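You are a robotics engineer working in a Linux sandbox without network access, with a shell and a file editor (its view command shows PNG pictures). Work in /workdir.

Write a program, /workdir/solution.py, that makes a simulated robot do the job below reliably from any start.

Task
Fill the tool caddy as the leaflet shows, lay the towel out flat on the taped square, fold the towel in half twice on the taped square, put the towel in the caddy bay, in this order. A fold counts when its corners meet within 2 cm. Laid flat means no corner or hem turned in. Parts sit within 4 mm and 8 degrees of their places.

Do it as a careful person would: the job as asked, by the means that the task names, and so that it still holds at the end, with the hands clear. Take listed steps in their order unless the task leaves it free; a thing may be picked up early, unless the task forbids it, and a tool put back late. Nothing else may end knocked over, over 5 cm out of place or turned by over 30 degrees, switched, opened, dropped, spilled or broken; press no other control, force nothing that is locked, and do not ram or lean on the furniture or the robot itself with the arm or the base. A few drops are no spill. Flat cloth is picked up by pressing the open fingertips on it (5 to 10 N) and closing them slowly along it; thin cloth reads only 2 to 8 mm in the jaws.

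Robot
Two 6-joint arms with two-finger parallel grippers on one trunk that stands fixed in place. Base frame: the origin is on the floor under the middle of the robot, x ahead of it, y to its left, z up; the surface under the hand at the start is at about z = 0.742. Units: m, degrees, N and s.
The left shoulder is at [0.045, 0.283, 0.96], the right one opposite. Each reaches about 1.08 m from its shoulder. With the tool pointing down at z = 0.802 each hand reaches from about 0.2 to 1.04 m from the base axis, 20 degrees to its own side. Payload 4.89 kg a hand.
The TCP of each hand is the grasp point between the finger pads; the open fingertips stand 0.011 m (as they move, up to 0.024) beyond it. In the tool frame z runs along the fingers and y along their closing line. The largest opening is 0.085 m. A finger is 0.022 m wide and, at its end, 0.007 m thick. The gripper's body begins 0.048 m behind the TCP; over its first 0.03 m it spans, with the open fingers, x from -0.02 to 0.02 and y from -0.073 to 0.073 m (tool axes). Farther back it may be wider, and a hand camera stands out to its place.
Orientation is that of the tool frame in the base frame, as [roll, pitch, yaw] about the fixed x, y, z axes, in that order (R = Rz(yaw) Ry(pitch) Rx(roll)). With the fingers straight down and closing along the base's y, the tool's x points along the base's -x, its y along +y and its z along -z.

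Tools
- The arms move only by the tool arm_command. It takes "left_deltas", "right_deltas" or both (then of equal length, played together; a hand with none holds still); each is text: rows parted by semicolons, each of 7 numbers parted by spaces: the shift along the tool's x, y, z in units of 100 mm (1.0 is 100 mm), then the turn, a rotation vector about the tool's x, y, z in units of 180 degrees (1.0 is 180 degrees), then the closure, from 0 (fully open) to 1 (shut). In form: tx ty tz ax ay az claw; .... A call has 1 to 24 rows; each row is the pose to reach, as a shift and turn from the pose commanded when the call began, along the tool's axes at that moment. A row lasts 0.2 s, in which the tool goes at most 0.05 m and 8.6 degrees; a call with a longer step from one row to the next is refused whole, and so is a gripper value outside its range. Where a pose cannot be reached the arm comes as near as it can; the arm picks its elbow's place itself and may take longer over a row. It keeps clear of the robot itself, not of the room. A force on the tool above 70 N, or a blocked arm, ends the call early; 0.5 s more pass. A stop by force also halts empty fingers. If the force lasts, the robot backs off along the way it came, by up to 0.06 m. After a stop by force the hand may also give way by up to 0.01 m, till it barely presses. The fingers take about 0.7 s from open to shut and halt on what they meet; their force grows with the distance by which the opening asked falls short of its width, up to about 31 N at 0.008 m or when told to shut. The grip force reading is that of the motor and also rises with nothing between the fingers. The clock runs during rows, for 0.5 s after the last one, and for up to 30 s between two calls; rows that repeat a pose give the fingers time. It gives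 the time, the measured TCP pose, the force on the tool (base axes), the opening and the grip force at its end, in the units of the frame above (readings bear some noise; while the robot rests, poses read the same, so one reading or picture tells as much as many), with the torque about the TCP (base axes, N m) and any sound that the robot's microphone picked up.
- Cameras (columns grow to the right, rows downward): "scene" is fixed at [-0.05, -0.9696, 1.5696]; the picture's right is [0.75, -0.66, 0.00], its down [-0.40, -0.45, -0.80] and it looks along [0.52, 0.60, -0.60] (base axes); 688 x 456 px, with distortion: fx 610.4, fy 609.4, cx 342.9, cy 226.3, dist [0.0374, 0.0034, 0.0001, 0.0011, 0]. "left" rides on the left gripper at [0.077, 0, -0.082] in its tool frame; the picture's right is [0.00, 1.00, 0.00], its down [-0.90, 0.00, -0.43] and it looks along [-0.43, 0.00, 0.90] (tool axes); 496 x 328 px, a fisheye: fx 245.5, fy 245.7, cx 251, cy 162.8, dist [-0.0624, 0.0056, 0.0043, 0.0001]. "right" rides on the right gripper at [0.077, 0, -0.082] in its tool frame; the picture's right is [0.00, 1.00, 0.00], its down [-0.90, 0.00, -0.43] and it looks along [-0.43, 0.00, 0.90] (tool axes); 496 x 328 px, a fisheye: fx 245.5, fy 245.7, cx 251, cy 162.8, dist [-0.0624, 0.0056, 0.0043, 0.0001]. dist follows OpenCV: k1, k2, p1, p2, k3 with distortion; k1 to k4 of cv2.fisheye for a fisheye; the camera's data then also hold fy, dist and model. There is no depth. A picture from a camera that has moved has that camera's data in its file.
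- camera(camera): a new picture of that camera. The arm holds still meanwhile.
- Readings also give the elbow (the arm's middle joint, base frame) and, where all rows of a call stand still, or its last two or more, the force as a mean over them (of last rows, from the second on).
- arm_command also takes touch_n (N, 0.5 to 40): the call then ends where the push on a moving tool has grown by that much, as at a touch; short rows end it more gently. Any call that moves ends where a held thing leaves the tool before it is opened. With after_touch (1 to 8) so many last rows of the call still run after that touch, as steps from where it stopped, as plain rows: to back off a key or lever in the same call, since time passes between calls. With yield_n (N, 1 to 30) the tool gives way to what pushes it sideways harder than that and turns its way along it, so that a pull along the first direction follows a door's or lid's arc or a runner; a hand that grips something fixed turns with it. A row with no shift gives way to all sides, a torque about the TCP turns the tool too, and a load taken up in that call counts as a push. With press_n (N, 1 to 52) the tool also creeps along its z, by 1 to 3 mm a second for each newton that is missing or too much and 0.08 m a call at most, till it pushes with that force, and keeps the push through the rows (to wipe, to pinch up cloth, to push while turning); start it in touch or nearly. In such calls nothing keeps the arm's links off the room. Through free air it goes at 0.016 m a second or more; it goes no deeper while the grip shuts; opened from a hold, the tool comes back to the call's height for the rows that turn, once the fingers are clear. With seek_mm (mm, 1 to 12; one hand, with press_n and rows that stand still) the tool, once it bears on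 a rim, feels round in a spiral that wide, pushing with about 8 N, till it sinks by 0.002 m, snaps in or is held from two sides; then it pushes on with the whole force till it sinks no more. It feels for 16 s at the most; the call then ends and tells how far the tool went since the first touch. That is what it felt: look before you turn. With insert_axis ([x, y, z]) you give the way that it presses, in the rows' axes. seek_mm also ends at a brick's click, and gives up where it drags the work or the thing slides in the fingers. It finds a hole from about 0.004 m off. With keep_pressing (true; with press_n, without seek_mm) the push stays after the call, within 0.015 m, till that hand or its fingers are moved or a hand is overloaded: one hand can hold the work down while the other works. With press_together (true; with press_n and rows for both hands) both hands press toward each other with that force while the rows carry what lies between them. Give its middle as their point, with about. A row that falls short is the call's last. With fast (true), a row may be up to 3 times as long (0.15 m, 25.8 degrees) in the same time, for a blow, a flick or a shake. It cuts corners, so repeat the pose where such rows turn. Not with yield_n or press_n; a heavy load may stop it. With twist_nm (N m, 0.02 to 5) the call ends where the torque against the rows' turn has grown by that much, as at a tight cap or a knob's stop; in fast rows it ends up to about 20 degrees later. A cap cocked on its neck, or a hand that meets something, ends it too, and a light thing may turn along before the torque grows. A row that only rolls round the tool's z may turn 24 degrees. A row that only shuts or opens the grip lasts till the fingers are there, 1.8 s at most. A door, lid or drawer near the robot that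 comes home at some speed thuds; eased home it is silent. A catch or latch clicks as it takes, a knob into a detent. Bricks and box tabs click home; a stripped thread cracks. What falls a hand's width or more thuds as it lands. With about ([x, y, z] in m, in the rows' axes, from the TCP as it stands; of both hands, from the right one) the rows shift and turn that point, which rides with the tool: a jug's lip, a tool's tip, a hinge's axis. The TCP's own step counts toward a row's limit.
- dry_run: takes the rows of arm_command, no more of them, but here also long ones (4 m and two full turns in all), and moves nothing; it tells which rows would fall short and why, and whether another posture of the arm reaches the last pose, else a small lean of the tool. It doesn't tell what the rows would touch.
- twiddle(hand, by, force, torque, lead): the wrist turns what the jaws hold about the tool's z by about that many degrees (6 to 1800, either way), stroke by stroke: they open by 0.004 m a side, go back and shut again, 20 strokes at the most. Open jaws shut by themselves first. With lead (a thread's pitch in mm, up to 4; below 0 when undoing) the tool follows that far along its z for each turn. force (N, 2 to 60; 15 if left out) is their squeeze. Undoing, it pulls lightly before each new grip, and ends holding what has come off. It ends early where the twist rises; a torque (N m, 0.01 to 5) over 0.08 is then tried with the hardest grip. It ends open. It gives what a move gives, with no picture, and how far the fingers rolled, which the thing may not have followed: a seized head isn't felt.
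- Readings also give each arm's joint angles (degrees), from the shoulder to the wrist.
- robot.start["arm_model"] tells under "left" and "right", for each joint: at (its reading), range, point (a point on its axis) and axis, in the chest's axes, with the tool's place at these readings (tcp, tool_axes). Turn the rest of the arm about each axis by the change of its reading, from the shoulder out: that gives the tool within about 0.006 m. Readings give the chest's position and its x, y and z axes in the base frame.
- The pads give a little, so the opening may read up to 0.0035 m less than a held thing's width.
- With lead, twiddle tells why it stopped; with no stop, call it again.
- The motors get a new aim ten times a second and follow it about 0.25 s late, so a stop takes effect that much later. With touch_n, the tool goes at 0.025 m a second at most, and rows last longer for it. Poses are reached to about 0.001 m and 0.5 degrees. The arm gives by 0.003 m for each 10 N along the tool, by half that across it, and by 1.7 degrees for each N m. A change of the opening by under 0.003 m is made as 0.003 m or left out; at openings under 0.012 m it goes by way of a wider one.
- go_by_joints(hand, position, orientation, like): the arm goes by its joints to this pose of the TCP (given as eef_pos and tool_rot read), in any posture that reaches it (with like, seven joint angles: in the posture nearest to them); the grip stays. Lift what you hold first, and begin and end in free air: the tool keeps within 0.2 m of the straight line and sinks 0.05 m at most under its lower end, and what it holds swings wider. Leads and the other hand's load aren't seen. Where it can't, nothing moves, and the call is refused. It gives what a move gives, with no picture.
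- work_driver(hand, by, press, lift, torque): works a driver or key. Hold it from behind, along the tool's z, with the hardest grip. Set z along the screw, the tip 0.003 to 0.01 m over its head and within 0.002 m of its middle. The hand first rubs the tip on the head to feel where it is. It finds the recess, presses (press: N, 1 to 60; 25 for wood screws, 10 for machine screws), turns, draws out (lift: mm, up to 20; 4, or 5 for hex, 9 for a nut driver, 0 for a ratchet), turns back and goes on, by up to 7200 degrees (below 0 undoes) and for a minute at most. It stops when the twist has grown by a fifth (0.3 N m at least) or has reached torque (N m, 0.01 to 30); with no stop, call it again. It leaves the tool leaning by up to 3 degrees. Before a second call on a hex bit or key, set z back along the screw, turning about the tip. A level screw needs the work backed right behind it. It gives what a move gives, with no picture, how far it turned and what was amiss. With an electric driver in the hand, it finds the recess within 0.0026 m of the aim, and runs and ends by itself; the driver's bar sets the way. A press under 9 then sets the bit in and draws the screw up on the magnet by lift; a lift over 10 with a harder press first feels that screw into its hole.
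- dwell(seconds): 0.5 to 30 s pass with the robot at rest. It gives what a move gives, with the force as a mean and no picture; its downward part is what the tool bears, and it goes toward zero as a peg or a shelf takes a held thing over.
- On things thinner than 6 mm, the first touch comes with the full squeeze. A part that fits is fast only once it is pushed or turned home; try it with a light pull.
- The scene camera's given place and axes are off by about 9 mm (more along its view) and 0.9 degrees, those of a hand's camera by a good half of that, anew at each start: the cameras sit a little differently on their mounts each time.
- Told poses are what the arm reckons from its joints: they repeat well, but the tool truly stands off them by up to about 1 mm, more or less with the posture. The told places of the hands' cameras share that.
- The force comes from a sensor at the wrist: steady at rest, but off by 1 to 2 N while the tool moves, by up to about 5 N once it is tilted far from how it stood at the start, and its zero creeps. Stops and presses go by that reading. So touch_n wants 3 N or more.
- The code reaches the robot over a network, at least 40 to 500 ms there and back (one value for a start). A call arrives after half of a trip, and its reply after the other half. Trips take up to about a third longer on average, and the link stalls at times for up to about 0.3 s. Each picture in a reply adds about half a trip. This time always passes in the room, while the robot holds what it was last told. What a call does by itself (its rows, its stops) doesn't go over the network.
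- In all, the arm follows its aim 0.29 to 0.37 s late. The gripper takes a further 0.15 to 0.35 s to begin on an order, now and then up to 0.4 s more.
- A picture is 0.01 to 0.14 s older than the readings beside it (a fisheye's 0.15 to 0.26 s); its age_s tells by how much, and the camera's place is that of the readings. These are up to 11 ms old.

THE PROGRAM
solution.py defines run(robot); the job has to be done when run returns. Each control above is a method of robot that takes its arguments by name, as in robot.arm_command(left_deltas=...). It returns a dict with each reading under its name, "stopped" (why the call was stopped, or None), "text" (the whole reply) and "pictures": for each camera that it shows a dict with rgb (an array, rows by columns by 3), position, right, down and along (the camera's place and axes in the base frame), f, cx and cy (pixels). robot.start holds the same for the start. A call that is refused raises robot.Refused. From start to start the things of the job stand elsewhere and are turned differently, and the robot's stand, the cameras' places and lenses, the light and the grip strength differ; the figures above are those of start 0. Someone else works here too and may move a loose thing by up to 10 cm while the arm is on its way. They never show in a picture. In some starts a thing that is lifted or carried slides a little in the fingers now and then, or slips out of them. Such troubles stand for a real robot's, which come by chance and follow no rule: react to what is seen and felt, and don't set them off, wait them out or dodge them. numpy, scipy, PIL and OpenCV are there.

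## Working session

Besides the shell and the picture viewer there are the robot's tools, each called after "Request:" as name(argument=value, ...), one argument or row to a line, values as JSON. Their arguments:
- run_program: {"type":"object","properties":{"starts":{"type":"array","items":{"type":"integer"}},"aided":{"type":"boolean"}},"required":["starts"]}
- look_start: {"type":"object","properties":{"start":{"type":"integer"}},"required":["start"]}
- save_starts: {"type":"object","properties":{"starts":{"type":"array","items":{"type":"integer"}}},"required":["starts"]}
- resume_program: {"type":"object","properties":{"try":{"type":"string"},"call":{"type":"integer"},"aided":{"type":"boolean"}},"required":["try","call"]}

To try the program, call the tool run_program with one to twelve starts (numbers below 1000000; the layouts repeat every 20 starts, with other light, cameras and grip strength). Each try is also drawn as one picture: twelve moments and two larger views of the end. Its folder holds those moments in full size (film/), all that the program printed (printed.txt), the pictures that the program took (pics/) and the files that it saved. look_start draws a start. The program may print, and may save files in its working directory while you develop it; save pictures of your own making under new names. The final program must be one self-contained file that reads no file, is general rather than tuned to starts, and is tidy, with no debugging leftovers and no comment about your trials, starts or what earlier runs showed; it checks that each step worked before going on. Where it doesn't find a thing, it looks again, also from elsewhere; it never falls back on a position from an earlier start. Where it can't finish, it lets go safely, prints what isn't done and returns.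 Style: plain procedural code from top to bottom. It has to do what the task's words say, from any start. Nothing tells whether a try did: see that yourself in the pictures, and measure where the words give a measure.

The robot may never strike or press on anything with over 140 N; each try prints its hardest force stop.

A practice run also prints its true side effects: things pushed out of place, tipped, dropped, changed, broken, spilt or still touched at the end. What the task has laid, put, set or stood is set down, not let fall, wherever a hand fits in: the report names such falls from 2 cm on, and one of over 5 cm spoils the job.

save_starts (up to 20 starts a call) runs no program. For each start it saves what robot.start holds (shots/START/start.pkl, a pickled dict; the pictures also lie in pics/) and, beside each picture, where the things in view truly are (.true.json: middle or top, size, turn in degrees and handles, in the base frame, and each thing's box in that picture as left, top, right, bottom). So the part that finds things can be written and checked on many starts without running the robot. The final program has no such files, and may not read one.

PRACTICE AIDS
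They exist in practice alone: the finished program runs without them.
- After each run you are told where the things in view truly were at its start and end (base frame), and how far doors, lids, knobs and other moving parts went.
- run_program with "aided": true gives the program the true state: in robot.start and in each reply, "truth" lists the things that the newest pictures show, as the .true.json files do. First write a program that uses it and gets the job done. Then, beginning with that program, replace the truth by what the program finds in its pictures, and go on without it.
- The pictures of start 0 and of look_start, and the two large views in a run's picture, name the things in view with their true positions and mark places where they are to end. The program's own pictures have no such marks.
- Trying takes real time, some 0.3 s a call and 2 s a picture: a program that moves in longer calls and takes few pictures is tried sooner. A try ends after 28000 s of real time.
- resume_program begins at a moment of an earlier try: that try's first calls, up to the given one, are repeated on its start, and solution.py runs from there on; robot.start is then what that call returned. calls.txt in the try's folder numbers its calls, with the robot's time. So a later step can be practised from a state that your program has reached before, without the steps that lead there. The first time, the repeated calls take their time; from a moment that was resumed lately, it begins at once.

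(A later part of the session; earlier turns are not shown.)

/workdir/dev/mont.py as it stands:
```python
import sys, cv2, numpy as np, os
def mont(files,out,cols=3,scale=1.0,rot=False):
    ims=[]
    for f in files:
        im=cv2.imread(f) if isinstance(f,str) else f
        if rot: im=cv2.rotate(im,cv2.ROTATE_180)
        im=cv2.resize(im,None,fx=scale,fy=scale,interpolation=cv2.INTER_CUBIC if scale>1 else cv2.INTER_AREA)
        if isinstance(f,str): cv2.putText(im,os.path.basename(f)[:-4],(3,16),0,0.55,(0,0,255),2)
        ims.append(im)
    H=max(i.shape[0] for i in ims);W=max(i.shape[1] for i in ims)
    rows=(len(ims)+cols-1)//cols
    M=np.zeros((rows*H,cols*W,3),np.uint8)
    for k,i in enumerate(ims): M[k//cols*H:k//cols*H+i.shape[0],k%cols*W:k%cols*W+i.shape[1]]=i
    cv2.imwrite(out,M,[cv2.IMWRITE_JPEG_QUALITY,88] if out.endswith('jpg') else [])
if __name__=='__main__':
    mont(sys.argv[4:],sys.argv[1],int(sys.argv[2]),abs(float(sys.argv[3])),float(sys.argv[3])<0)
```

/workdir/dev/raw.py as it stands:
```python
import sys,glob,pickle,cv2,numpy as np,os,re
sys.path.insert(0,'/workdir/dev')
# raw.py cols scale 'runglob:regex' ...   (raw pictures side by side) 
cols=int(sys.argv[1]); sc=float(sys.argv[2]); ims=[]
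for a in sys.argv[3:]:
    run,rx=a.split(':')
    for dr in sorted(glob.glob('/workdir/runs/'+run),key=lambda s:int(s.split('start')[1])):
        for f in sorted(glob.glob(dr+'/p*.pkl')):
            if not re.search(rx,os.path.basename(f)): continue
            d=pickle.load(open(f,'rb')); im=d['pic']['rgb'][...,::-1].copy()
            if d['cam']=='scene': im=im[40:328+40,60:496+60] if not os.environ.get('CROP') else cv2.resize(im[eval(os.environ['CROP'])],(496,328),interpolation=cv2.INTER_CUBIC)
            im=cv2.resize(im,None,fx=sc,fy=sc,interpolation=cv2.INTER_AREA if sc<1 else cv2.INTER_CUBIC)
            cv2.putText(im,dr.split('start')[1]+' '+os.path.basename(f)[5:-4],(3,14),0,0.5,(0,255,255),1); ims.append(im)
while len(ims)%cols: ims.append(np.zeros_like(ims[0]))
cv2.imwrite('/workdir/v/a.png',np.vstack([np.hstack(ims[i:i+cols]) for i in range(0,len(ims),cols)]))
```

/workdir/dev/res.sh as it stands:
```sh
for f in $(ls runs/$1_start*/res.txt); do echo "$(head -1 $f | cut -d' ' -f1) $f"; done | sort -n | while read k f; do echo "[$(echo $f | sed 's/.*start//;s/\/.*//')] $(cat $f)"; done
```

```bash
cd /workdir; sed -n 935,1345p prog.py
```

```text
                break
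            seen = (outline.min(axis=0) + outline.max(axis=0)) / 2
            if np.linalg.norm((seen - middle)[:2]) < 0.035:
                return outline
            middle, outline = seen, view_towel(bot, seen, max(height, 1.5 * np.sqrt(area(outline))))
    raise Unfinished("the towel was not found")


# ---------------------------------------------------------------- handling cloth

def tips(hand, point, yaw, opening=0.0, both=False, splay=0.0):
    """The waypoint that has the fingertips on either side of point, leaned no more than the reach demands.

    With both, the hand leans only in the way that keeps both fingertips at one height.
    With splay, it leans that much toward its camera's side to begin with.
    """
    def stretch(turn):
        return arm_stretch(hand, point - 0.022 * turn.apply(Z), turn)

    axis = heading(yaw + 90) if both else heading(bearing(point - SHOULDERS[hand]) + 90)
    for angle in range(46):
        turn = min((Rotation.from_rotvec(side * angle * axis, degrees=True) * down(yaw, splay) for side in (1, -1)), key=stretch)
        if stretch(turn) < 0.80:
            break
    low = 0.011 * abs(turn.apply(X)[2]) + (opening / 2 + 0.007) * abs(turn.apply(Y)[2])
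    return point - finger_length(opening) * turn.apply(Z) + low * Z, turn, opening


def fingertips(bot, hand):
    tcp, turn = pose(bot, hand)
    return tcp + finger_length(gap(bot, hand)) * turn.apply(Z)


def rise(bot, hands, height):
    """Lifts the hands straight up till their fingertips are that far over the table."""
    ways = {}
    for hand in hands:
        tcp, turn = pose(bot, hand)
        tcp[2] = max(tcp[2], TABLE + height + 0.024)
        ways[hand] = [(tcp, turn)]
    travel(bot, ways, step=0.03)


def load(bot, hand):
    """The force on a hand along its fingers, and the torque about the line between its fingertips' middles."""
    turn = pose(bot, hand)[1]
    force, torque = (turn.inv().apply(bot.reading[hand + name]) for name in ("_ft_force", "_torque"))
    return np.array([force[2], torque[0] + 0.022 * force[1]])


def press_evenly(bot, hands, span):
    """Presses the open fingertips down, rolling each hand until both of them bear."""
    idle = {hand: load(bot, hand) for hand in hands}
    rolls = dict.fromkeys(hands, 0.0)
    for _ in range(7):
        move(bot, {hand: [(None, pose(bot, hand)[1] * Rotation.from_euler("x", rolls[hand], degrees=True))]
                   for hand in hands}, hold=2, press_n=PRESS)
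        for hand in hands:
            force, torque = load(bot, hand) - idle[hand]
            uneven = np.clip(torque / (max(-force, 4.0) * span / 2), -1, 1)
            if abs(uneven) < 0.5:
                rolls[hand] = 0.0
            else:
                rolls[hand] = np.clip(2 * rolls[hand], -1.6, 1.6) if uneven * rolls[hand] > 0 else 0.4 * uneven
        if not any(rolls.values()):
            return


def pinch_spot(grip, bite):
    """The point between the open fingertips for pinching an edge, and their opening."""
    opening = bite + 0.016
    return grip.point - (bite - opening / 2) * heading(grip.out), opening


def hover(bot, grips, bite):
    """Brings the open fingers over the edge points to be pinched."""
    rise(bot, grips, 0.10)
    ways = {}
    for hand, grip in grips.items():
        point, opening = pinch_spot(grip, bite)
        above = tips(hand, level(point, 0.90 if hand == "right" else 0.85), grip.yaw, opening, False, grip.splay)
        halfway = (pose(bot, hand)[0] + above[0]) / 2, down(nearest(grip.yaw, -90 * SIDES[hand]) / 2 + 20 * (hand == "right"))
        ways[hand] = [halfway, above, tips(hand, point + 0.05 * Z, grip.yaw, opening, True, grip.splay)]
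    travel(bot, ways, hold=2)


def touch_down(bot, grips, bite, thickness):
    """Lowers the hovering fingers to either side of an edge, rolled so that the inner one is thickness higher."""
    ways = {}
    for hand, grip in grips.items():
        point, opening = pinch_spot(grip, bite)
        roll = Rotation.from_rotvec(thickness / (opening + 0.007) * heading(grip.out + 90))
        way = [tips(hand, point + z * Z, grip.yaw, opening, True, grip.splay) for z in (0.03, 0.012, 0.005, 0.003)]
        ways[hand] = [(p, roll * turn) for p, turn, _ in way]
    move(bot, ways, hold=3)


def pinch(bot, grips, bite, layers):
    """Presses the hovering fingers on both sides of an edge of so many layers (None: unknown) and closes them.

    The finger on the cloth keeps its place, and the hand rolls so that the other one stays down on the table.
    """
    opening, press = bite + 0.016, 9 if layers == 4 else PRESS
    touch_down(bot, grips, bite, 0.0006 + 0.0007 * (layers or 1))
    if layers is None:
        press_evenly(bot, grips, opening + 0.007)
    else:
        move(bot, {hand: [()] for hand in grips}, rows=5, press_n=press)
    widths, ways = np.linspace(opening, 0.02, int((opening - 0.02) / 0.0033) + 1), {hand: [] for hand in grips}
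    for hand, grip in grips.items():
        tcp, turn = pose(bot, hand)
        for reached, asked in zip([*widths, 0.008], [*widths[1:], 0.0, 0.0]):
            roll = 0.85 * turn.apply(Y)[2] * (1 - (opening + 0.007) / (max(reached, 0.02) + 0.007))
            ways[hand].append((tcp - (opening - reached) / 2 * heading(grip.out), turn * Rotation.from_rotvec(roll * X), asked))
    move(bot, ways, hold=3, press_n=press)
    bot.reading = bot.robot.dwell(seconds=1.0)
    if min(gap(bot, hand) for hand in grips) < 0.0007:
        raise Spoiled("the fingers closed without the towel")


def reach_edge(bot, outline, grips, bite):
    """Brings the fingers over the towel's edge and makes sure that it has not been moved meanwhile."""
    hover(bot, grips, bite)
    if not all(still_there(bot, hand, outline, grip.point) for hand, grip in grips.items()):
        raise Spoiled("the towel is not where it was seen")


def take_edge(bot, outline, grips, bite, layers=None):
    reach_edge(bot, outline, grips, bite)
    pinch(bot, grips, bite, layers)


def carry(bot, ways, **how):
    """A move with the towel in the hands, which has to keep it there."""
    move(bot, ways, **how)
    if bot.reading["stopped"] and "touch_n" not in how or min(gap(bot, hand) for hand in ways) < 0.0007:
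        raise Spoiled("the towel slipped from the fingers")


def edge_grips(ends, facing, insets):
    """Grips for both hands on the edge between ends; facing is 1 where it faces away from the robot, else -1."""
    line = bearing(ends["left"] - ends["right"])
    return {hand: SimpleNamespace(point=level(ends[hand] - side * insets[hand] * heading(line), TABLE), splay=0,
                                  out=line - 90 * facing, side=side * facing, yaw=line - 90 - 90 * side)
            for hand, side in SIDES.items()}


def held_width(bot):
    return np.linalg.norm(fingertips(bot, "left") - fingertips(bot, "right"))


def hold_poses(grips, stations):
    """Waypoints for the hands that hold one edge. A station is (its middle, the bearing of its outside, their distance)."""
    return {hand: [tips(hand, middle + grip.side * width / 2 * heading(out + 90), grip.yaw + out - grip.out, splay=grip.splay)
                   for middle, out, width in stations] for hand, grip in grips.items()}


def let_go_of_edge(bot, grips, pull, opening=0.05):
    """Opens the hands with a last pull, so that the pinched edge springs open and sinks down without a pleat."""
    move(bot, {hand: [(pose(bot, hand)[0] + pull, None, opening)] for hand in grips}, hold=3)
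    rise(bot, grips, 0.07)


def pat(bot, grips, edge, out, width, ahead, backs=(0.03, 0.016)):
    """Pats the ridge that a pinch has left flat with the closed fingers, toward the edge, whose middle is given."""
    for back in backs:
        move(bot, hold_poses(grips, [(edge - back * ahead + 0.05 * Z, out, width)]), step=0.025, hold=3)
        move(bot, hold_poses(grips, [(edge + (0.003 - back) * ahead + 0.010 * Z, out, width)]), step=0.01, hold=2)
        move(bot, {hand: [(pose(bot, hand)[0] + 0.003 * ahead,)] for hand in grips}, rows=3, hold=3, press_n=PRESS)
        rise(bot, grips, 0.05)


def set_down(bot):
    """Lays what the hands still hold of the towel down on the square, trailing it, and lifts them clear."""
    hands = [hand for hand in HANDS if bot.opening[hand] == 0]
    if any(gap(bot, hand) > 0.0005 for hand in hands):
        held = np.mean([fingertips(bot, hand) for hand in hands], axis=0)
        way = [level(held, TABLE + 0.025)]
        if held[2] > TABLE + 0.09:
            way = placed(bot.square, [(-0.12, 0, held[2]), (0.10, 0, TABLE + 0.025)])
        move(bot, {hand: [(pose(bot, hand)[0] + point - held,) for point in way] for hand in hands}, step=0.03)
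        move(bot, {hand: [(None, None, 0.05)] for hand in hands}, hold=3)
    rise(bot, HANDS, 0.10)


# ---------------------------------------------------------------- the towel's steps
# Each returns where the towel should lie afterwards, and from how high it is to be looked at.

def draw_out(bot, outline, hem, hands):
    """Drags ends of a hem outward under a fingertip each, from beneath the fold that lies on them."""
    reach_edge(bot, outline, hem.grips, 0.009)
    grips = {hand: hem.grips[hand] for hand in hands}
    touch_down(bot, grips, 0.009, 0.0)
    move(bot, {hand: [()] for hand in grips}, rows=4, press_n=4)
    move(bot, {hand: [(pose(bot, hand)[0] + 0.045 * heading(grip.out),)] for hand, grip in grips.items()},
         step=0.005, press_n=4)
    rise(bot, HANDS, 0.07)
    return outline.mean(axis=0) + 0.02 * X, 0.38


def lay_down(bot, grips, facing, width):
    """Hangs the towel from the hem that both hands hold, pulls that taut and lays the towel on the square.

    It comes down in one shallow sweep, so that the free hem trails behind and cannot turn under.
    """
    middle, ahead = placed(bot.square, [np.clip(0.56 - bot.square[0], -0.015, 0.022), 0.03, TABLE]), facing * X

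    def stations(width, *steps):
        points = np.array([middle + forward * ahead + height * Z for forward, height in steps])
        points[:, 0] = points[:, 0].clip(0.27, 0.87)
        return hold_poses(grips, [(point, 90 - 90 * facing, width) for point in points])

    bot.folds, bot.lays, bot.favoured = 0, bot.lays + 1, -facing
    carry(bot, stations(width - 0.025, (-0.235, 0.36)), step=0.04, hold=1)
    carry(bot, stations(TOWEL[0] - 2 * INSET, (-0.235, 0.36)), step=0.002, touch_n=3)
    width = held_width(bot) - 0.005
    carry(bot, stations(width, (-0.235, 0.335)), step=0.015, hold=1)
    carry(bot, stations(width, (-0.13, 0.31), (-0.03, 0.23), (0.03, 0.16), (0.055, 0.14)), step=0.14, hold=3, fast=True)
    carry(bot, stations(width, (0.118, 0.06), (0.133, 0.025)), step=0.025)
    let_go_of_edge(bot, grips, 0.025 * ahead)
    return middle, 0.48


def lay_out(bot, outline, hem):
    """Takes the towel by a hem and lays it out. A small bite takes only the top layer of a towel that is folded."""
    take_edge(bot, outline, hem.grips, 0.022 if bot.folds else BITE)
    carry(bot, {hand: [(pose(bot, hand)[0] + 0.06 * Z,)] for hand in HANDS}, step=0.03)
    return lay_down(bot, hem.grips, hem.facing, hem.length - 2 * INSET)


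def spread(bot, outline):
    """One step toward a flat towel: frees the ends of a heap's best hem if they look covered, or else lays it out."""
    hem = find_hem(bot, outline)
    covered = [hand for hand in HANDS if hem.ends[hand].score < 0.59]
    try:
        if covered and not bot.lays and not bot.drawn_out:
            bot.drawn_out = True
            return draw_out(bot, outline, hem, covered)
        return lay_out(bot, outline, hem)
    except Blocked:
        bot.blocked.append(hem.points)
        raise


def folding_spot(bot):
    """Where the once folded towel is to lie: on the square, in easy reach and clear of the caddy."""
    x, y = bot.square[:2]
    rim = placed(bot.caddy, rectangle(CADDY_SIZE, 0.0)[0] + CADDY_MIDDLE * X)[:, 1].max()
    return np.array([np.clip(0.58, x - 0.025, x + 0.035), np.clip(rim + 0.21, y - 0.035, y + 0.035), TABLE])


def sight_free_hem(bot, middle, out):
    """The middle of the hem that lies on the table ahead of the hands, its outside's bearing, and whether it is whole."""
    half = {hand: side * TOWEL[1] / 2 * heading(out + 90) for hand, side in SIDES.items()}
    ends = {hand: sight_corner(bot, hand, middle + half[hand], out - 135 * side) for hand, side in SIDES.items()}
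    if ends["left"] is None or ends["right"] is None:
        return next((ends[hand] - half[hand] for hand in HANDS if ends[hand] is not None), middle), out, False
    return (ends["left"] + ends["right"]) / 2, bearing(ends["left"] - ends["right"]) - 90, True


def fold_first(bot, outline):
    """Lifts the flat towel by its far hem, lays its lower half down backward and brings the hem onto the free one."""
    corners = fit_sides(outline)
    grips = edge_grips({"left": corners[2], "right": corners[1]}, 1, dict.fromkeys(HANDS, 0.038))
    take_edge(bot, outline, grips, 0.030, 1)
    width, held = held_width(bot) + 0.002, level((fingertips(bot, "left") + fingertips(bot, "right")) / 2, TABLE)
    first, out = grips["left"].out, SPINE - 90
    spot = folding_spot(bot) + 0.075 * heading(out) + 0.01 * heading(SPINE)

    def stations(point, out, *steps):
        return [(point + ahead * heading(out) + height * Z, out, width) for ahead, height in steps]

    way = (stations(held, first, (-0.01, 0.07), (-0.115, 0.275)) + stations(spot, (first + out) / 2, (0, 0.375))
           + stations(spot, out, (0.07, 0.375)))
    carry(bot, hold_poses(grips, way), step=0.035, hold=3)
    carry(bot, hold_poses(grips, stations(spot, out, (0.07, 0.335))), step=0.02, hold=1)
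    carry(bot, hold_poses(grips, stations(spot, out, (-0.045, 0.285), (-0.125, 0.245), (-0.24, 0.14))), step=0.025, hold=3)
    hem, out, whole = sight_free_hem(bot, spot, out)
    carry(bot, hold_poses(grips, stations(hem, out, (-0.15, 0.12))), step=0.02, hold=3)
    hem, out, whole_now = sight_free_hem(bot, hem, out)
    if not whole and not whole_now and bot.lays < 5:
        # A free corner has turned under. Laying the towel out again, and then once more by that hem, takes its curl out.
        way = stations(hem, out, (-0.07, 0.375)) + stations(spot, out / 2, (-0.1, 0.375))
        carry(bot, hold_poses(grips, way), step=0.035)
        bot.least_lays = bot.lays + 2
        return lay_down(bot, grips, 1, width)
    hem = hem + 0.008 * heading(out + 90)
    carry(bot, hold_poses(grips, stations(hem, out + 2.5, (-0.105, 0.087), (-0.078, 0.05), (-0.043, 0.025))), step=0.015)
    let_go_of_edge(bot, grips, 0.025 * heading(out))
    bot.folds = 1
    pat(bot, grips, hem, out, TOWEL[1] - 0.05, heading(out))
    return hem - TOWEL[0] / 4 * heading(out), 0.35


def fold_second(bot, outline):
    """Turns the near end of the once folded towel over onto its far end."""
    corners = fit_sides(outline, SPINE)
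    grips = edge_grips({"left": corners[3], "right": corners[0]}, -1, {"left": 0.030, "right": 0.046})
    # The left hand leans away from the right one, as far as the trunk leaves room.
    grips["left"].splay = np.interp(np.linalg.norm((grips["left"].point - SHOULDERS["left"])[:2]), (0.325, 0.36), (12, 20))
    take_edge(bot, outline, grips, BITE, 2)
    ahead = unit(corners[1] - corners[0])
    across, out = np.cross(Z, ahead), bearing(-ahead)
    aside = ((fingertips(bot, "left") + fingertips(bot, "right")) / 2 - corners[0]) @ across
    radius = np.linalg.norm(corners[1] - corners[0]) / 2 - 0.043
    fold = (corners[0] + corners[1]) / 2 + aside * across
    arc = [fold - radius * np.cos(a) * ahead + max(0.9 * radius * np.sin(a), 0.016) * Z
           for a in np.radians(np.arange(20, 181, 20))]
    carry(bot, hold_poses(grips, [(point, out, held_width(bot)) for point in arc]), step=0.02, hold=1)
    move(bot, {hand: [(None, None, 0.04)] for hand in HANDS}, hold=3)
    move(bot, {hand: [(pose(bot, hand)[0] + 0.04 * ahead,)] for hand in HANDS}, step=0.01)
    rise(bot, HANDS, 0.06)
    bot.folds = 2
    pat(bot, grips, corners[1] + 0.08 * across, out, 0.12, ahead)
    return corners.mean(axis=0) + TOWEL[1] / 4 * ahead, 0.30


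def layer_left_behind(bot, grip):
    """Whether the left camera sees cloth on the table where the corners of the lifted edge lay."""
    pic = look(bot, "left")
    middle = grip.point - 0.035 * heading(grip.out) - 0.058 * heading(grip.out + 90)
    zone = grid(level(middle, grip.out), (0.016, 0.016), 0.002, TABLE)
    free = sample(pic, pic.free, zone)
    return np.sum(sample(pic, pic.cloth, zone) * free) > 0.55 * (free.sum() + 1)


def put_down_stack(bot, grips, end, out):
    """Lowers the held edge of the folded towel to the point end, lets go and pats it flat up to its corners."""
    carry(bot, hold_poses(grips, [(end + 0.025 * Z, out, 0)]), step=0.015, hold=2)
    let_go_of_edge(bot, grips, 0.02 * heading(out), WIDE)
    edge = end + (STACK_BITE + 0.01) * heading(out) - 0.055 * heading(out + 90)
    pat(bot, grips, edge, out, 0, heading(out), (0.016, 0.03))


def stow(bot, outline):
    """Lifts the folded towel by its four hems and lays it into the bay. If one stays behind, it puts the others back."""
    follow_caddy(bot)
    corners, inset = fit_sides(outline, SPINE), 0.075
    first, out = bearing(corners[2] - corners[1]) - 90, nearest(bot.caddy[2], 0, 90)
    grips = {"left": SimpleNamespace(point=corners[1] + inset * heading(first + 90), out=first, yaw=first - 90, side=0, splay=0)}
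    take_edge(bot, outline, grips, STACK_BITE, 4)
    tip, back, ahead, hang = fingertips(bot, "left"), -heading(first), heading(out), TOWEL[1] / 2 - STACK_BITE
    way = tip + 0.04 * Z + 0.01 * back, tip + 0.07 * Z + 0.035 * back
    carry(bot, hold_poses(grips, [(point, first, 0) for point in way]), step=0.02, hold=3)
    if layer_left_behind(bot, grips["left"]):
        put_down_stack(bot, grips, level(tip, TABLE), first)
        return corners.mean(axis=0), 0.30
    bay = placed(bot.caddy, [BAY_MIDDLE, 0, BAY_FLOOR]) - (TOWEL[0] / 4 - inset) * heading(out + 90)
    foot, lifted = bay - TOWEL[1] / 4 * ahead, tip + hang * (Z + 0.6 * back)
    way = (lifted, first, 0), (lifted + 0.07 * Z, first, 0), (foot + (hang + 0.07) * Z, out, 0)
    carry(bot, hold_poses(grips, way), step=0.025, hold=3)
    way = foot + (hang + 0.01) * Z, foot + hang * (0.55 * ahead + 0.75 * Z)
    carry(bot, hold_poses(grips, [(point, out, 0) for point in way]), step=0.015)
    put_down_stack(bot, grips, foot + hang * ahead, out)
    return None if lies_in_bay(bot) else (bot.square, 0.46)


def next_step(bot, outline):
    """The step that the towel is ready for."""
    if bot.folds == 2 and is_folded(outline, 2):
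        return stow, 4
    if bot.folds >= 1 and is_folded(outline, 1):
        return fold_second, 3
    if bot.lays < bot.least_lays or not lies_flat(bot, outline) or bot.lays == 1 and near_corner_curls(bot, outline):
        return spread, 1
    return fold_first, 2


def put_towel_away(bot):
    """Takes the towel through its steps. A look after each one decides whether to go on or to go back."""
    calibrate_left(bot)
    view = placed(bot.square, [-0.07, -0.06, TABLE]), 0.35
    for _ in range(14):
        outline = find_towel(bot, *view)
        step, bot.done = next_step(bot, outline)
        try:
            view = step(bot, outline)
        except (Spoiled, Blocked) as trouble:
            print("Looking at the towel again: %s." % trouble)
            set_down(bot)
            view = bot.square, 0.46
        if view is None:
            return
    raise Unfinished("the towel would not come right")


def start(robot):
    """What is known so far."""
    return SimpleNamespace(robot=robot, reading=robot.start, gain={}, opening=dict.fromkeys(HANDS, OPEN),
                           mount={hand: np.zeros(6) for hand in HANDS}, done=0,
                           drawn_out=False, lays=0, least_lays=0, favoured=1, blocked=[], folds=0)


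def run(robot):
    bot = start(robot)
    try:
        fill_caddy(bot)
        bot.done = 1
        put_towel_away(bot)
        print("The caddy is filled, and the towel lies in its bay, folded twice.")
    except (Unfinished, robot.Refused) as trouble:
        print("Stopped because %s. Not done: %s." % (trouble, "; ".join(JOB[bot.done:])))
        if any(bot.opening[hand] == 0 for hand in HANDS) and bot.done:
            set_down(bot)
```

```bash
cd /workdir; sed -n 712,935p prog.py; cat solution.py; cat dev/job5.py
```

```text
                bot.mount["left"], bot.square = mount, square
                return
    raise Unfinished("the taped square was not found")


# ---------------------------------------------------------------- seeing the towel

def towel_outline(pic, region, z, caddy=None):
    """The outline, anticlockwise, of the red-checked thing within a region (place, size) at the height z; or None."""
    ground = grid(*region, CELL, z)
    table = cv2.morphologyEx((sample(pic, pic.green + pic.yellow, ground) > 0.5).astype(np.uint8), cv2.MORPH_OPEN, np.ones((5, 5)))
    if table.any():
        cv2.fillConvexPoly(table, cv2.convexHull(cv2.findNonZero(table)), 1)
    cloth = (sample(pic, pic.cloth * pic.free, ground) > 0.5) & (table > 0)
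    if caddy is not None:
        for rim in (TABLE, BLOCK_TOP):
            hiding = pic.position + (ground - pic.position) * (rim - pic.position[2]) / (z - pic.position[2])
            cloth &= ~within(relative(caddy, hiding.reshape(-1, 3)), (CADDY_MIDDLE, 0), np.add(CADDY_SIZE, 0.008)).reshape(cloth.shape)
    count, labels = cv2.connectedComponents(cv2.morphologyEx(cloth.astype(np.uint8), cv2.MORPH_OPEN, np.ones((3, 3))))
    checks = np.bincount(labels.ravel(), sample(pic, pic.red, ground).ravel(), count)[1:] * CELL ** 2
    if count < 2 or checks.max() < 2e-5:
        return None
    rim = max(cv2.findContours((labels == checks.argmax() + 1).astype(np.uint8), cv2.RETR_EXTERNAL, cv2.CHAIN_APPROX_NONE)[0], key=len)
    return resampled(ground[rim[:, 0, 1], rim[:, 0, 0]])


def fit_sides(outline, yaw=0.0):
    """The corners of the four-sided figure that fits an outline, anticlockwise from the near right one as seen along yaw."""
    yaw = nearest(cv2.minAreaRect(outline[:, :2].astype(np.float32))[2], yaw, 90)
    own = relative((0, 0, yaw), outline)[:, :2]
    own = (own - own.min(axis=0)) / np.ptp(own, axis=0) - 0.5
    lines = []
    for axis, sign in ((0, -1), (1, -1), (0, 1), (1, 1)):
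        side = outline[(sign * own[:, axis] > abs(own[:, 1 - axis])) & (abs(own[:, 1 - axis]) < 0.42), :2]
        dx, dy, x, y = cv2.fitLine(side.astype(np.float32), cv2.DIST_L1, 0, 1e-4, 1e-4).ravel()
        lines.append([dy, -dx, dx * y - dy * x])
    corners = np.cross(lines, np.roll(lines, -1, axis=0))
    return np.c_[corners[:, :2] / corners[:, 2:], np.full(4, TABLE)]


def resampled(outline):
    """The outline smoothed, with its points CELL apart."""
    ring = gaussian_filter1d(outline, 1.0, axis=0, mode="wrap")
    ring = np.r_[ring, ring[:1]]
    run = np.r_[0, np.linalg.norm(np.diff(ring, axis=0), axis=1).cumsum()]
    return np.array([np.interp(np.arange(0, run[-1], CELL), run, v) for v in ring.T]).T


def find_corners(outline):
    """The points of an outline that may be the towel's own corners, in the outline's order.

    Each has its tip, its inward bearing, its place on the outline, how much of the tip is missing, and a score.
    """
    before, after = (np.roll(outline, k, axis=0) - outline for k in (16, -16))
    angles = np.degrees(np.arctan2(np.cross(after, before)[:, 2], np.sum(after * before, axis=1))) % 360
    corners = []
    for i in np.flatnonzero((angles < 150) & (angles == minimum_filter1d(angles, 29, mode="wrap"))):
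        arms = [np.take(outline, i + side * np.arange(7, 23), axis=0, mode="wrap") for side in (-1, 1)]
        ways = [unit(arm[8:].mean(axis=0) - arm[:8].mean(axis=0)) for arm in arms]
        bend = sum(np.cross(arm - arm.mean(axis=0), way)[:, 2].std() for arm, way in zip(arms, ways))
        angle = (bearing(ways[0]) - bearing(ways[1])) % 360
        back = np.linalg.lstsq(np.c_[ways[0], -ways[1]], arms[1].mean(axis=0) - arms[0].mean(axis=0), rcond=None)[0]
        blunt = np.linalg.norm(arms[0].mean(axis=0) + back[0] * ways[0] - outline, axis=1).min()
        corners.append(SimpleNamespace(tip=outline[i], inward=bearing(ways[1]) + angle / 2, index=i, blunt=blunt,
                                       score=1 - abs(angle - 88) / 60 - bend / 0.004 - min(blunt, 0.012) / 0.03))
    return corners


def rate_hem(outline, first, second, favoured):
    """The stretch of the outline from one corner to another, with a score for being one free hem that is easy to take."""
    count = (second.index - first.index) % len(outline)
    hem = np.take(outline, first.index + np.arange(count + 1), axis=0, mode="wrap")[:, :2].astype(np.float32)
    hull = cv2.convexHull(hem)
    notch = max(cv2.pointPolygonTest(hull, tuple(map(float, p)), True) for p in hem[::3])
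    line, span = nearest(bearing(second.tip - first.tip), 80), np.linalg.norm(second.tip - first.tip)
    facing = 1 if -10 < line < 170 else -1
    score = first.score + second.score - notch / 0.03 + 0.3 * min(abs(np.sin(np.radians(line))), 0.5) + 0.3 * facing * favoured
    if (min(first.score, second.score) > 0.1 and notch < 0.01 and count * CELL < span + 0.035
            and abs(np.subtract(TOWEL, span)).min() < 0.015):
        score += 0.9 if span < np.mean(TOWEL) else 0.3 if area(outline) < 0.92 * np.prod(TOWEL) else -0.9
    else:
        score += (min(np.sin(np.radians(line)), 0.5) - 0.5 - max(0.23 - count * CELL, count * CELL - 0.30, 0) / 0.06
                  - max(0.17 - span, 0) / 0.02)
    return SimpleNamespace(ends=dict(zip(("right", "left"), (first, second)[::facing])), facing=facing,
                           length=count * CELL, score=score)


def hem_grips(outline, hem):
    """For each hand, the point of the hem near its end, and the bearing of the hem's outside there."""
    grips = {}
    for hand in HANDS:
        side = SIDES[hand] * hem.facing
        stretch = np.take(outline, hem.ends[hand].index - side * int(INSET / CELL) + np.arange(-12, 13), axis=0, mode="wrap")
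        out = bearing(stretch[13:].mean(axis=0) - stretch[:12].mean(axis=0)) - 90
        grips[hand] = SimpleNamespace(point=level(stretch.mean(axis=0), TABLE), out=out, yaw=out - 90 * side, side=side, splay=0)
    return grips


def can_pinch(hand, grip, caddy):
    """Whether a grip is clear of the caddy, the arm reaches it and its wrist turns far enough."""
    spot, opening = pinch_spot(grip, BITE)
    fingers = relative(caddy, spot + np.outer((-0.5, 0.5), opening * heading(grip.out)))
    twist = nearest(grip.yaw, -90 * SIDES[hand]) - bearing(spot - SHOULDERS[hand]) - 10 * SIDES[hand]
    return (abs(twist) < 170 and not within(fingers, (CADDY_MIDDLE, 0), np.add(CADDY_SIZE, 0.024)).any()
            and np.linalg.norm((spot - SHOULDERS[hand])[:2]) > 0.277
            and arm_stretch(hand, *tips(hand, grip.point, grip.yaw, 0.05, True)[:2]) < 0.805)


def find_hem(bot, outline):
    """The best hem that both hands can reach, with their grips. Where they were blocked before is left out."""
    hems = [rate_hem(outline, *pair, bot.favoured) for pair in permutations(find_corners(outline), 2)]
    for hem in sorted(hems, key=lambda hem: -hem.score):
        hem.grips = hem_grips(outline, hem)
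        hem.points = np.array([grip.point for grip in hem.grips.values()])
        if (np.linalg.norm(hem.points[0] - hem.points[1]) > 0.11
                and all(abs(hem.points - points).max() > 0.015 for points in bot.blocked)
                and all(can_pinch(hand, grip, bot.caddy) for hand, grip in hem.grips.items())):
            return hem
    raise Unfinished("no hem of the towel could be reached")


def area(outline):
    return cv2.contourArea(outline[:, :2].astype(np.float32))


def measure(outline, yaw):
    """The outline's corners, its sides along yaw and across it, and how far its hems and its corners fall short."""
    corners, points = fit_sides(outline, yaw), outline[:, :2].astype(np.float32)
    sides = np.linalg.norm(np.roll(corners, -1, axis=0) - corners, axis=1)
    figure = corners[:, :2].astype(np.float32)
    return SimpleNamespace(corners=corners, along=sides[::2], across=sides[1::2],
                           dent=max(abs(cv2.pointPolygonTest(figure, tuple(map(float, p)), True)) for p in points[::2]),
                           blunt=max(np.linalg.norm((outline - corner)[:, :2], axis=1).min() for corner in corners))


def is_oblong(outline):
    return area(outline) > 0.85 * np.prod(cv2.minAreaRect(outline[:, :2].astype(np.float32))[1])


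def lies_flat(bot, outline):
    """Whether the towel lies on the square at its full size, lengthwise, with straight hems and whole corners."""
    if not is_oblong(outline):
        return False
    shape = measure(outline, 0)
    creases = min(bot.lays, 4)  # each pinch leaves the hems a little shorter and more ragged
    return (area(outline) > (1.015 - 0.005 * creases) * np.prod(TOWEL) and shape.blunt < 0.0075 + 0.002 * creases
            and shape.dent < 0.008 + 0.001 * creases and shape.along.min() > np.mean(TOWEL)
            and within(relative(bot.square, shape.corners), (0, 0), (SQUARE, SQUARE)).all())


def near_corner_curls(bot, outline):
    """Whether a near corner of the flat towel stands up: seen at a slant, it then juts out of the outline."""
    corners, seen = fit_sides(outline), outline[:, :2].astype(np.float32)
    middle = corners.mean(axis=0)
    pic = look_from(bot, "left", middle + (0.08, 0.12, 0.26), -90, 0, 0.02)
    slant = towel_outline(pic, ((*middle[:2], 0), (0.6, 0.6)), TABLE + 0.002, bot.caddy)
    near = [] if slant is None else slant[np.linalg.norm(slant[:, None] - corners[[0, 3]], axis=2).min(axis=1) < 0.04]
    return min((cv2.pointPolygonTest(seen, tuple(map(float, p[:2])), True) for p in near), default=0) < -0.007


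def is_folded(outline, folds):
    """Whether the towel has the size that so many folds give it, with no layer jutting out by 2 cm."""
    if not is_oblong(outline):
        return False
    shape = measure(outline, SPINE)
    excess = np.r_[shape.along - TOWEL[1] / folds, shape.across - TOWEL[0] / 2] - 0.007
    return abs(excess).max() < 0.02 and shape.dent < 0.018


def lies_in_bay(bot):
    """Whether the towel's red checks show in the caddy's bay and nowhere around it."""
    pic = follow_caddy(bot)
    own = grid((BAY_MIDDLE - 0.03, 0, 0), np.add(BAY_SIZE, (0.06, 0.12)), CELL, BAY_FLOOR + 0.006).reshape(-1, 3)
    red, inside = sample(pic, pic.red * pic.free, placed(bot.caddy, own)), within(own, (BAY_MIDDLE, 0), BAY_SIZE)
    return red[inside].sum() > 10 + 10 * red[~inside].sum()


def still_there(bot, hand, outline, point):
    """Whether a hand's camera sees the towel's edge where the outline has it, around a point."""
    pic = look(bot, hand)
    outward = np.cross(np.roll(outline, -3, axis=0) - np.roll(outline, 3, axis=0), Z) / (6 * CELL)
    near = np.linalg.norm(outline - point, axis=1) < 0.06
    inside, outside = (outline[near] + side * 0.008 * outward[near] for side in (-1, 1))
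    free = sample(pic, pic.free, inside) * sample(pic, pic.free, outside) > 0.5
    return np.sum((sample(pic, pic.cloth, inside) > sample(pic, pic.cloth, outside) + 0.4)[free]) > 0.5 * free.sum()


def sight_corner(bot, hand, expected, inward):
    """The place of the towel's corner that lies on the table near expected, as a hand's camera sees it; or None."""
    outline = towel_outline(look(bot, hand), ((*expected[:2], 0), (0.5, 0.5)), TABLE + 0.002)
    corners = [corner for corner in ([] if outline is None else find_corners(outline))
               if abs(nearest(corner.inward - inward, 0)) < 25 and np.linalg.norm(corner.tip - expected) < 0.06 and corner.score > 0.3]
    return level(max(corners, key=lambda corner: corner.score).tip, TABLE) if corners else None


def park_right(bot):
    """Draws the right hand back toward the robot, then aside."""
    here, turn = pose(bot, "right")
    rest = np.array([0.40, bot.square[1] - 0.58, 1.02])
    if np.linalg.norm(here - rest) > 0.03:
        high = level(here, max(here[2], 0.92))
        back = np.array([min(here[0], max(0.45, bot.square[0] - 0.05)), here[1], high[2]])
        travel(bot, {"right": [(high, leaned("right", high, turn)), (back, down(45)), (rest, down(45), OPEN)]})


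def view_towel(bot, middle, height):
    """The towel's outline as seen from above a point, from higher up where the fingers hide some of it; or None."""
    park_right(bot)
    for height in (height, height + 0.08):
        pic = look_from(bot, "left", level(middle, TABLE) + height * (Z - 0.09 * X), 0, -12, OPEN)
        outline = towel_outline(pic, ((*middle[:2], 0), (0.7, 0.7)), TABLE + 0.002, bot.caddy)
        if outline is None or sample(pic, cv2.erode(pic.free, np.ones((5, 5))), outline).min() > 0.5:
            break
    return outline


def find_towel(bot, expected, height):
    """The towel's outline as seen from straight above it. Looks where it is expected, then all over the square."""
    spots = placed(bot.square, [(0, 0, 0), (-0.12, -0.12, 0), (0.12, 0.12, 0), (0.12, -0.12, 0), (-0.12, 0.12, 0)])
    for middle, first_height in [(expected, height)] + [(spot, 0.46) for spot in spots]:
        outline = view_towel(bot, middle, first_height)
        for _ in range(3):
            if outline is None:
                break
import sys; sys.path.insert(0,'/workdir/dev')
from job5 import *
def run(robot):
    k=ticket('ag'); D['pats']=True
    if k%2: P.WIDE=0.08
    res('wide',P.WIDE)
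    harness(robot,fill=False)
import sys; sys.path.insert(0,'/workdir/dev')
from job4 import *
def harness(robot,fill=False):
    shutil.copy('/workdir/prog.py','prog_used.py')
    st=P.start
    def start(r): D['bot']=b=st(r); return b
    P.start=start
    P.print=lambda *a:res('PRINT',*a)
    op=P.pinch
    def spyp(bot,G,b,*a):
        try: op(bot,G,b,*a)
        finally: NOTE.append('g'+mm(np.array([gap(bot,h) for h in G])*10))
    P.pinch=spyp
    lay_spies()
    ll=P.layer_left_behind
    def spyl(bot,g):
        D['tag']='lifted'; v=ll(bot,g); NOTE.append('left%d z%d'%(v,1000*(corners()[1][2]-TABLE))); return v
    P.layer_left_behind=spyl
    sc=P.sight_corner
    def spyc(*a):
        v=sc(*a)
        if v is None: NOTE.append('miss'+a[1][0])
        return v
    P.sight_corner=spyc
    fc=P.fill_caddy
    def fill_(bot):
        if fill: fc(bot); parts(bot)
        else: hop(bot,'left',np.array([0.45,0.45,1.05]),down(0)); calibrate_right(bot); hop(bot,'right',np.array([0.40,-0.40,1.05]),down(45))
    P.fill_caddy=fill_
    vt=P.view_towel
    def spyv(bot,*a): D['tag']=['look','once','twice'][bot.folds]; return vt(bot,*a)
    P.view_towel=spyv
    ns=P.next_step
    def spyn(bot,o):
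        step,k=ns(bot,o); name='->'+step.__name__
        if bot.folds==2: stack('TWICE',D.get('way',30),name)
        elif bot.folds==1:
            K=corners(); q=fit_sides(o,30); u=heading(bearing(K[1]-K[0])-90)
            once('ONCE','len',mm([(K[1]-q[2])@u,(K[0]-q[3])@u]),'at',mm((q.mean(0)-bot.square)[:2]),name)
        elif bot.lays: res('lay',state().split(' ',4)[4],'a%.3f'%(P.area(o)/np.prod(TOWEL)),*notes(),name)
        elif bot.drawn_out: NOTE.append('drawn')
        if k==2:
            D.pop('order',0); K=corners(); q=fit_sides(o); D['order']=[int(np.linalg.norm(K-c,axis=1).argmin()) for c in q[[0,3,2,1]]]
        return step,k
    P.next_step=spyn
    lb=P.lies_in_bay
    def spyb(bot):
        D['tag']='bay'; v=lb(bot)
        stack('BAY',nearest(bot.caddy[2],0,90),v,'centre',mm(relative(bot.caddy,np.array(truth('towel')['centre']))[:2]-[BAY_MIDDLE,0]),'t%d'%bot.reading['clock']); return v
    P.lies_in_bay=spyb
    nc=P.near_corner_curls
    def spyk(bot,o):
        D['tag']='slant'; v=nc(bot,o); NOTE.append('curl%d'%v); return v
    P.near_corner_curls=spyk
    if D.get('pats'):
        pt=P.pat
        def spyt(bot,G,e,out,w,a,backs=(0.03,0.016)):
            if sys._getframe(1).f_code.co_name!='put_down_stack': return pt(bot,G,e,out,w,a,backs)
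            for b in backs:
                peek(bot,'prepat'); stack('pre%d'%(1000*b),out); pt(bot,G,e,out,w,a,(b,))
        P.pat=spyt
    guarded(P.run,Proxy(robot))
```

```bash
cd /workdir; bash dev/res.sh 065 | cut -c1-230 | grep -v "^pre" | head -120; ls runs/065_start502 | grep slant; cat dev/o29.py
```

```text
[405] wide 0.08
lay z[2,1,1,3] open 0.97 top 11 a1.024 hem32 g[30,23] curl0 ->fold_first
  ONCE  [-3,5,0] [-2,7,2] top 9 len [181,179] at [-25,-34] ->fold_second g[23,27]
  TWICE [5,3,2] [14,6,9] [10,12,13] S15/19 ->stow g[80,65]
  pre16 [11,11,5] [17,6,6] [17,11,8] S20/20 g[103] left0 z71
  pre30 [11,11,5] [17,5,6] [18,10,8] S21/21
  BAY   [12,11,5] [18,5,6] [19,11,10] S21/22 True centre [2,-2] t257
PRINT The caddy is filled, and the towel lies in its bay, folded twice.
[409] wide 0.08
lay z[2,1,1,3] open 0.98 top 11 a1.024 hem32 g[36,27] curl0 ->fold_first
  ONCE  [-4,6,0] [1,9,2] top 8 len [179,178] at [33,-30] ->fold_second g[27,27]
  TWICE [9,3,2] [10,-3,11] [-117,72,9] S147/147 ->stow g[44,27]
  pre16 [7,3,5] [6,-9,9] [-117,93,17] S159/160 g[71] left0 z62
  pre30 [8,3,5] [7,-10,11] [-116,94,17] S161/161
  BAY   [8,2,6] [7,-10,14] [-117,95,17] S162/162 True centre [5,3] t245
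PRINT The caddy is filled, and the towel lies in its bay, folded twice.
[411] wide 0.08
lay z[1,1,1,2] open 0.99 top 11 a1.039 hem32 g[25,25] curl0 ->fold_first
  ONCE  [-3,6,0] [-2,5,2] top 8 len [181,179] at [-26,-38] ->fold_second g[25,25]
  TWICE [7,3,2] [6,-4,8] [2,-4,11] S7/12 ->stow g[45,48]
  pre16 [0,8,6] [6,6,7] [3,7,9] S8/8 g[104] left0 z67
  pre30 [1,9,6] [7,6,7] [4,8,9] S9/9
  BAY   [1,8,6] [6,5,8] [5,7,10] S8/9 True centre [-6,0] t276
PRINT The caddy is filled, and the towel lies in its bay, folded twice.
[414] wide 0.08
lay z[1,1,1,1] open 0.99 top 10 a1.025 hem32 g[31,25] curl0 ->fold_first
  ONCE  [-2,4,0] [-2,5,2] top 7 len [179,178] at [-21,-36] ->fold_second g[31,31]
  TWICE [5,2,2] [5,0,10] [0,4,13] S6/12 ->stow g[109,59]
  pre16 [11,13,6] [12,7,8] [11,9,10] S17/17 g[99] left0 z65
  pre30 [12,12,6] [13,6,8] [12,8,10] S17/17
  BAY   [12,13,6] [13,6,9] [13,8,11] S17/17 True centre [-1,-4] t272
PRINT The caddy is filled, and the towel lies in its bay, folded twice.
[418] wide 0.05
lay z[2,1,1,2] open 0.98 top 11 a1.031 hem32 g[25,29] curl0 ->fold_first
  ONCE  [6,0,1] [-2,3,2] top 16 len [179,179] at [-41,-36] ->fold_second g[40,25]
  TWICE [0,-6,3] [3,-2,10] [-1,-3,12] S6/11 ->stow g[76,65]
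  pre16 [4,6,7] [5,10,9] [5,1,7] S11/11 g[87] left0 z67
  pre30 [4,6,7] [6,9,7] [4,0,6] S10/10
  BAY   [5,6,7] [7,8,8] [6,-1,7] S10/11 True centre [-2,-1] t235
PRINT The caddy is filled, and the towel lies in its bay, folded twice.
[421] wide 0.05
lay z[2,1,1,2] open 0.98 top 11 a1.041 hem32 g[24,24] curl0 ->fold_first
  ONCE  [-2,0,2] [-2,4,2] top 10 len [178,179] at [-39,-36] ->fold_second g[24,32]
  TWICE [0,1,3] [1,-1,8] [-3,-1,11] S4/10 ->stow g[76,60]
  pre16 [11,-6,5] [31,-9,7] [30,-9,9] S31/32 g[96] left0 z67
  pre30 [12,-8,5] [33,-11,5] [33,-12,7] S34/34
  BAY   [12,-8,5] [33,-12,5] [33,-13,7] S35/35 True centre [5,2] t251
PRINT The caddy is filled, and the towel lies in its bay, folded twice.
[424] wide 0.05
lay z[1,1,2,2] open 0.98 top 10 a1.032 hem32 g[32,36] curl0 ->fold_first
  ONCE  [1,7,1] [2,6,2] top 8 len [179,177] at [38,-5] ->fold_second g[28,28]
  TWICE [7,-1,3] [8,-5,9] [5,-1,12] S10/12 ->stow g[56,64]
  pre16 [3,2,5] [1,-2,6] [7,1,12] S7/9 g[68] left0 z70
  pre30 [3,2,5] [1,-2,6] [7,1,9] S7/8
  BAY   [4,2,6] [3,-1,7] [8,2,7] S8/8 True centre [-4,5] t276
PRINT The caddy is filled, and the towel lies in its bay, folded twice.
[430] wide 0.05
lay z[1,4,1,3] open 0.97 top 10 a1.028 hem32 g[24,44] curl0 ->fold_first
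  ONCE  [0,5,0] [-2,4,1] top 10 len [181,176] at [-27,-38] ->fold_second g[24,27]
  TWICE [5,0,2] [8,5,9] [3,5,12] S9/12 ->stow g[44,65]
  pre16 [7,3,7] [18,14,9] [15,8,10] S22/22 g[112] left0 z64
  pre30 [7,3,7] [18,14,9] [15,8,9] S22/22
  BAY   [8,3,7] [20,12,8] [17,7,9] S23/23 True centre [-11,-2] t239
PRINT The caddy is filled, and the towel lies in its bay, folded twice.
[432] wide 0.05
lay z[1,5,2,2] open 0.99 top 10 a1.029 hem32 g[29,24] curl0 ->fold_first
lay z[1,12,2,2] open 0.99 top 12 a1.037 g[24,24] missl missl ->spread
lay z[3,13,1,1] open 0.99 top 13 a1.039 hem01 g[29,24] ->fold_first
  ONCE  [-2,7,0] [2,6,2] top 11 len [180,180] at [39,-33] ->fold_second g[24,24] missl
  TWICE [7,2,1] [9,-3,8] [7,0,12] S9/13 ->stow g[48,31]
  pre16 [9,10,5] [16,1,5] [15,4,7] S16/16 g[101] left0 z60
  pre30 [10,10,5] [17,1,6] [16,3,8] S17/17
  BAY   [10,8,5] [17,-1,6] [16,0,9] S17/17 True centre [-3,-1] t341
PRINT The caddy is filled, and the towel lies in its bay, folded twice.
[502] wide 0.08
lay z[2,13,1,10] open 0.99 top 13 a1.048 hem32 drawn hem32 g[36,36] curl0 ->fold_first
lay z[2,14,3,1] open 1.00 top 14 a1.049 g[29,29] missl missl ->spread
lay z[6,24,1,1] open 0.98 top 24 a1.032 hem01 g[29,29] ->spread
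lay z[3,24,3,1] open 1.00 top 24 a1.048 hem32 g[29,96] ->fold_first
  ONCE  [-3,2,2] [-3,4,2] top 9 len [183,181] at [41,41] ->fold_second g[29,88] missl
  TWICE [2,1,2] [-1,11,22] [-7,10,21] S12/23 ->stow g[47,44]
  pre16 [30,-2,5] [28,-1,19] [24,-6,16] S30/31 g[133] left0 z53
  pre30 [30,-3,5] [31,-3,13] [25,-7,13] S30/31
  BAY   [30,-3,5] [31,-3,12] [25,-9,13] S30/31 True centre [6,-6] t399
PRINT The caddy is filled, and the towel lies in its bay, folded twice.
[503] wide 0.05
lay z[2,1,1,2] open 0.99 top 11 a1.034 hem32 g[28,28] curl0 ->fold_first
  ONCE  [-2,7,0] [0,6,2] top 7 len [180,176] at [33,13] ->fold_second g[28,28]
  TWICE [7,2,2] [6,1,9] [3,1,13] S7/12 ->stow g[64,72]
  pre16 [10,11,5] [9,3,11] [7,1,12] S14/14 g[124] left0 z68
  pre30 [9,11,5] [8,3,9] [6,1,10] S14/14
  BAY   [11,10,6] [9,2,8] [7,0,9] S14/14 True centre [0,-12] t236
PRINT The caddy is filled, and the towel lies in its bay, folded twice.
[522] wide 0.08
lay z[1,11,1,13] open 0.98 top 13 a1.032 hem32 drawn hem32 g[28,31] curl0 ->fold_first
lay z[1,15,1,18] open 0.98 top 18 a1.035 g[25,36] missl missl ->spread
lay z[3,15,1,17] open 0.99 top 17 a1.038 hem01 g[28,28] ->fold_first
lay z[1,13,3,9] open 1.00 top 13 a1.044 g[28,28] missl missl ->spread
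lay z[2,14,2,11] open 0.99 top 14 a1.038 hem01 g[28,25] ->fold_first
  ONCE  [11,22,0] [8,14,10] top 15 len [167,174] at [42,37] ->fold_second g[28,25] missl missl
  TWICE [21,-14,1] [31,-11,2] [33,1,14] S33/35 ->stow g[56,36]
  pre16 [26,-5,5] [33,-6,5] [32,8,20] S33/36 g[56] left0 z60
  pre30 [25,-7,5] [32,-7,6] [34,2,12] S34/35
  BAY   [26,-9,5] [33,-11,7] [35,-2,11] S35/35 True centre [4,-3] t425
PRINT The caddy is filled, and the towel lies in its bay, folded twice.
p020_left_slant.pkl
from off import *
from prog import *
ims=[]
for a in sys.argv[2:]:
    f=glob.glob('/workdir/runs/'+a+'*')[0]; d=pickle.load(open(f,'rb')); K=np.array(T(d,'towel')['own_corners']); p=desc(d)
    c=K.mean(0); g=grid((c[0],c[1],180),(0.46,0.46),0.0014,TABLE+0.002)
    im=np.stack([sample(p,p.rgb[...,k],g) for k in (2,1,0)],-1); im=(im*220).clip(0,255).astype(np.uint8).copy()
    cl=np.repeat((sample(p,p.cloth,g)*255).astype(np.uint8)[...,None],3,2).copy()
    o=towel_outline(p,((*c[:2],0),(0.7,0.7)),TABLE+0.002)
    if o is not None:
        for q in relative((c[0],c[1],180),o):
            for I in (im,cl): cv2.circle(I,(int((q[1]+0.23)/0.0014),int((q[0]+0.23)/0.0014)),0,(255,0,0),-1)
    cv2.putText(im,a[-8:],(3,14),0,0.45,(0,255,255),1); ims+=[im,cl]
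mont(ims,'/workdir/v/a.png',int(sys.argv[1]),1)
```

```bash
cd /workdir/dev; cat off.py | head -40; python3 o29.py 4 065_start502/p020 $(cd ../runs; ls 065_start522/*slant* 065_start432/*slant* 065_start405/*slant* | sed 's/_left_slant.pkl//') ; python3 raw.py 4 1 '065_start5[02]2:slant' >/dev/null 2>&1; python3 o29.py 4 065_start502/p020 $(cd ../runs; ls 065_start522/*slant* 065_start432/*slant* 065_start405/*slant* | sed 's/_left_slant.pkl//')
```

```text
import sys; sys.path.insert(0,'/workdir'); sys.path.insert(0,'/workdir/dev')
import prog as P, numpy as np, cv2, time, glob, pickle
from vis0 import load,T,N,top,virt
from mont import mont
from scipy.spatial.transform import Rotation as Rot
def desc(d,mount=None,gain=None):
    h=d['cam']; r=d['r']
    if gain is None: gain=d.get('gain'); gain=P.white_balance(d['pic']['rgb'].astype(float)) if gain is None else gain
    if mount is None: mount=d.get('mount',np.zeros(6))
    return P.describe(d['pic'],mount,gain,np.array(r[h+'_eef_pos']),Rot.from_euler('xyz',r[h+'_tool_rot'],degrees=True),r[h+'_finger_gap'])
def true_caddy(d):
    t=T(d,'tool caddy'); a=t['yaw']+90; return np.r_[(np.array(t['centre'])+0.115*P.heading(a))[:2],a]
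def true_tray(d):
    t=T(d,'white drying tray'); return np.r_[t['centre'][:2],t['yaw']+90]
def err(a,b): return None if a is None else '[%.1f %.1f %.1f]'%(1000*(a[0]-b[0]),1000*(a[1]-b[1]),P.nearest(a[2]-b[2],0) if len(a)>2 and len(b)>2 else 0)
def classes(p):
    im=p.white[...,None]*[220,220,220]+p.blue[...,None]*[255,0,0]+p.green[...,None]*[0,160,0]+p.yellow[...,None]*[0,255,255]+p.red[...,None]*[0,0,255]
    return (im.clip(0,255)*(0.4+0.6*p.free[...,None])).astype(np.uint8)
def shown(p): return ((p.rgb[...,::-1]*200).clip(0,255)*(0.5+0.5*p.free[...,None])+(1-p.free[...,None])*[60,0,60]).clip(0,255).astype(np.uint8)
```

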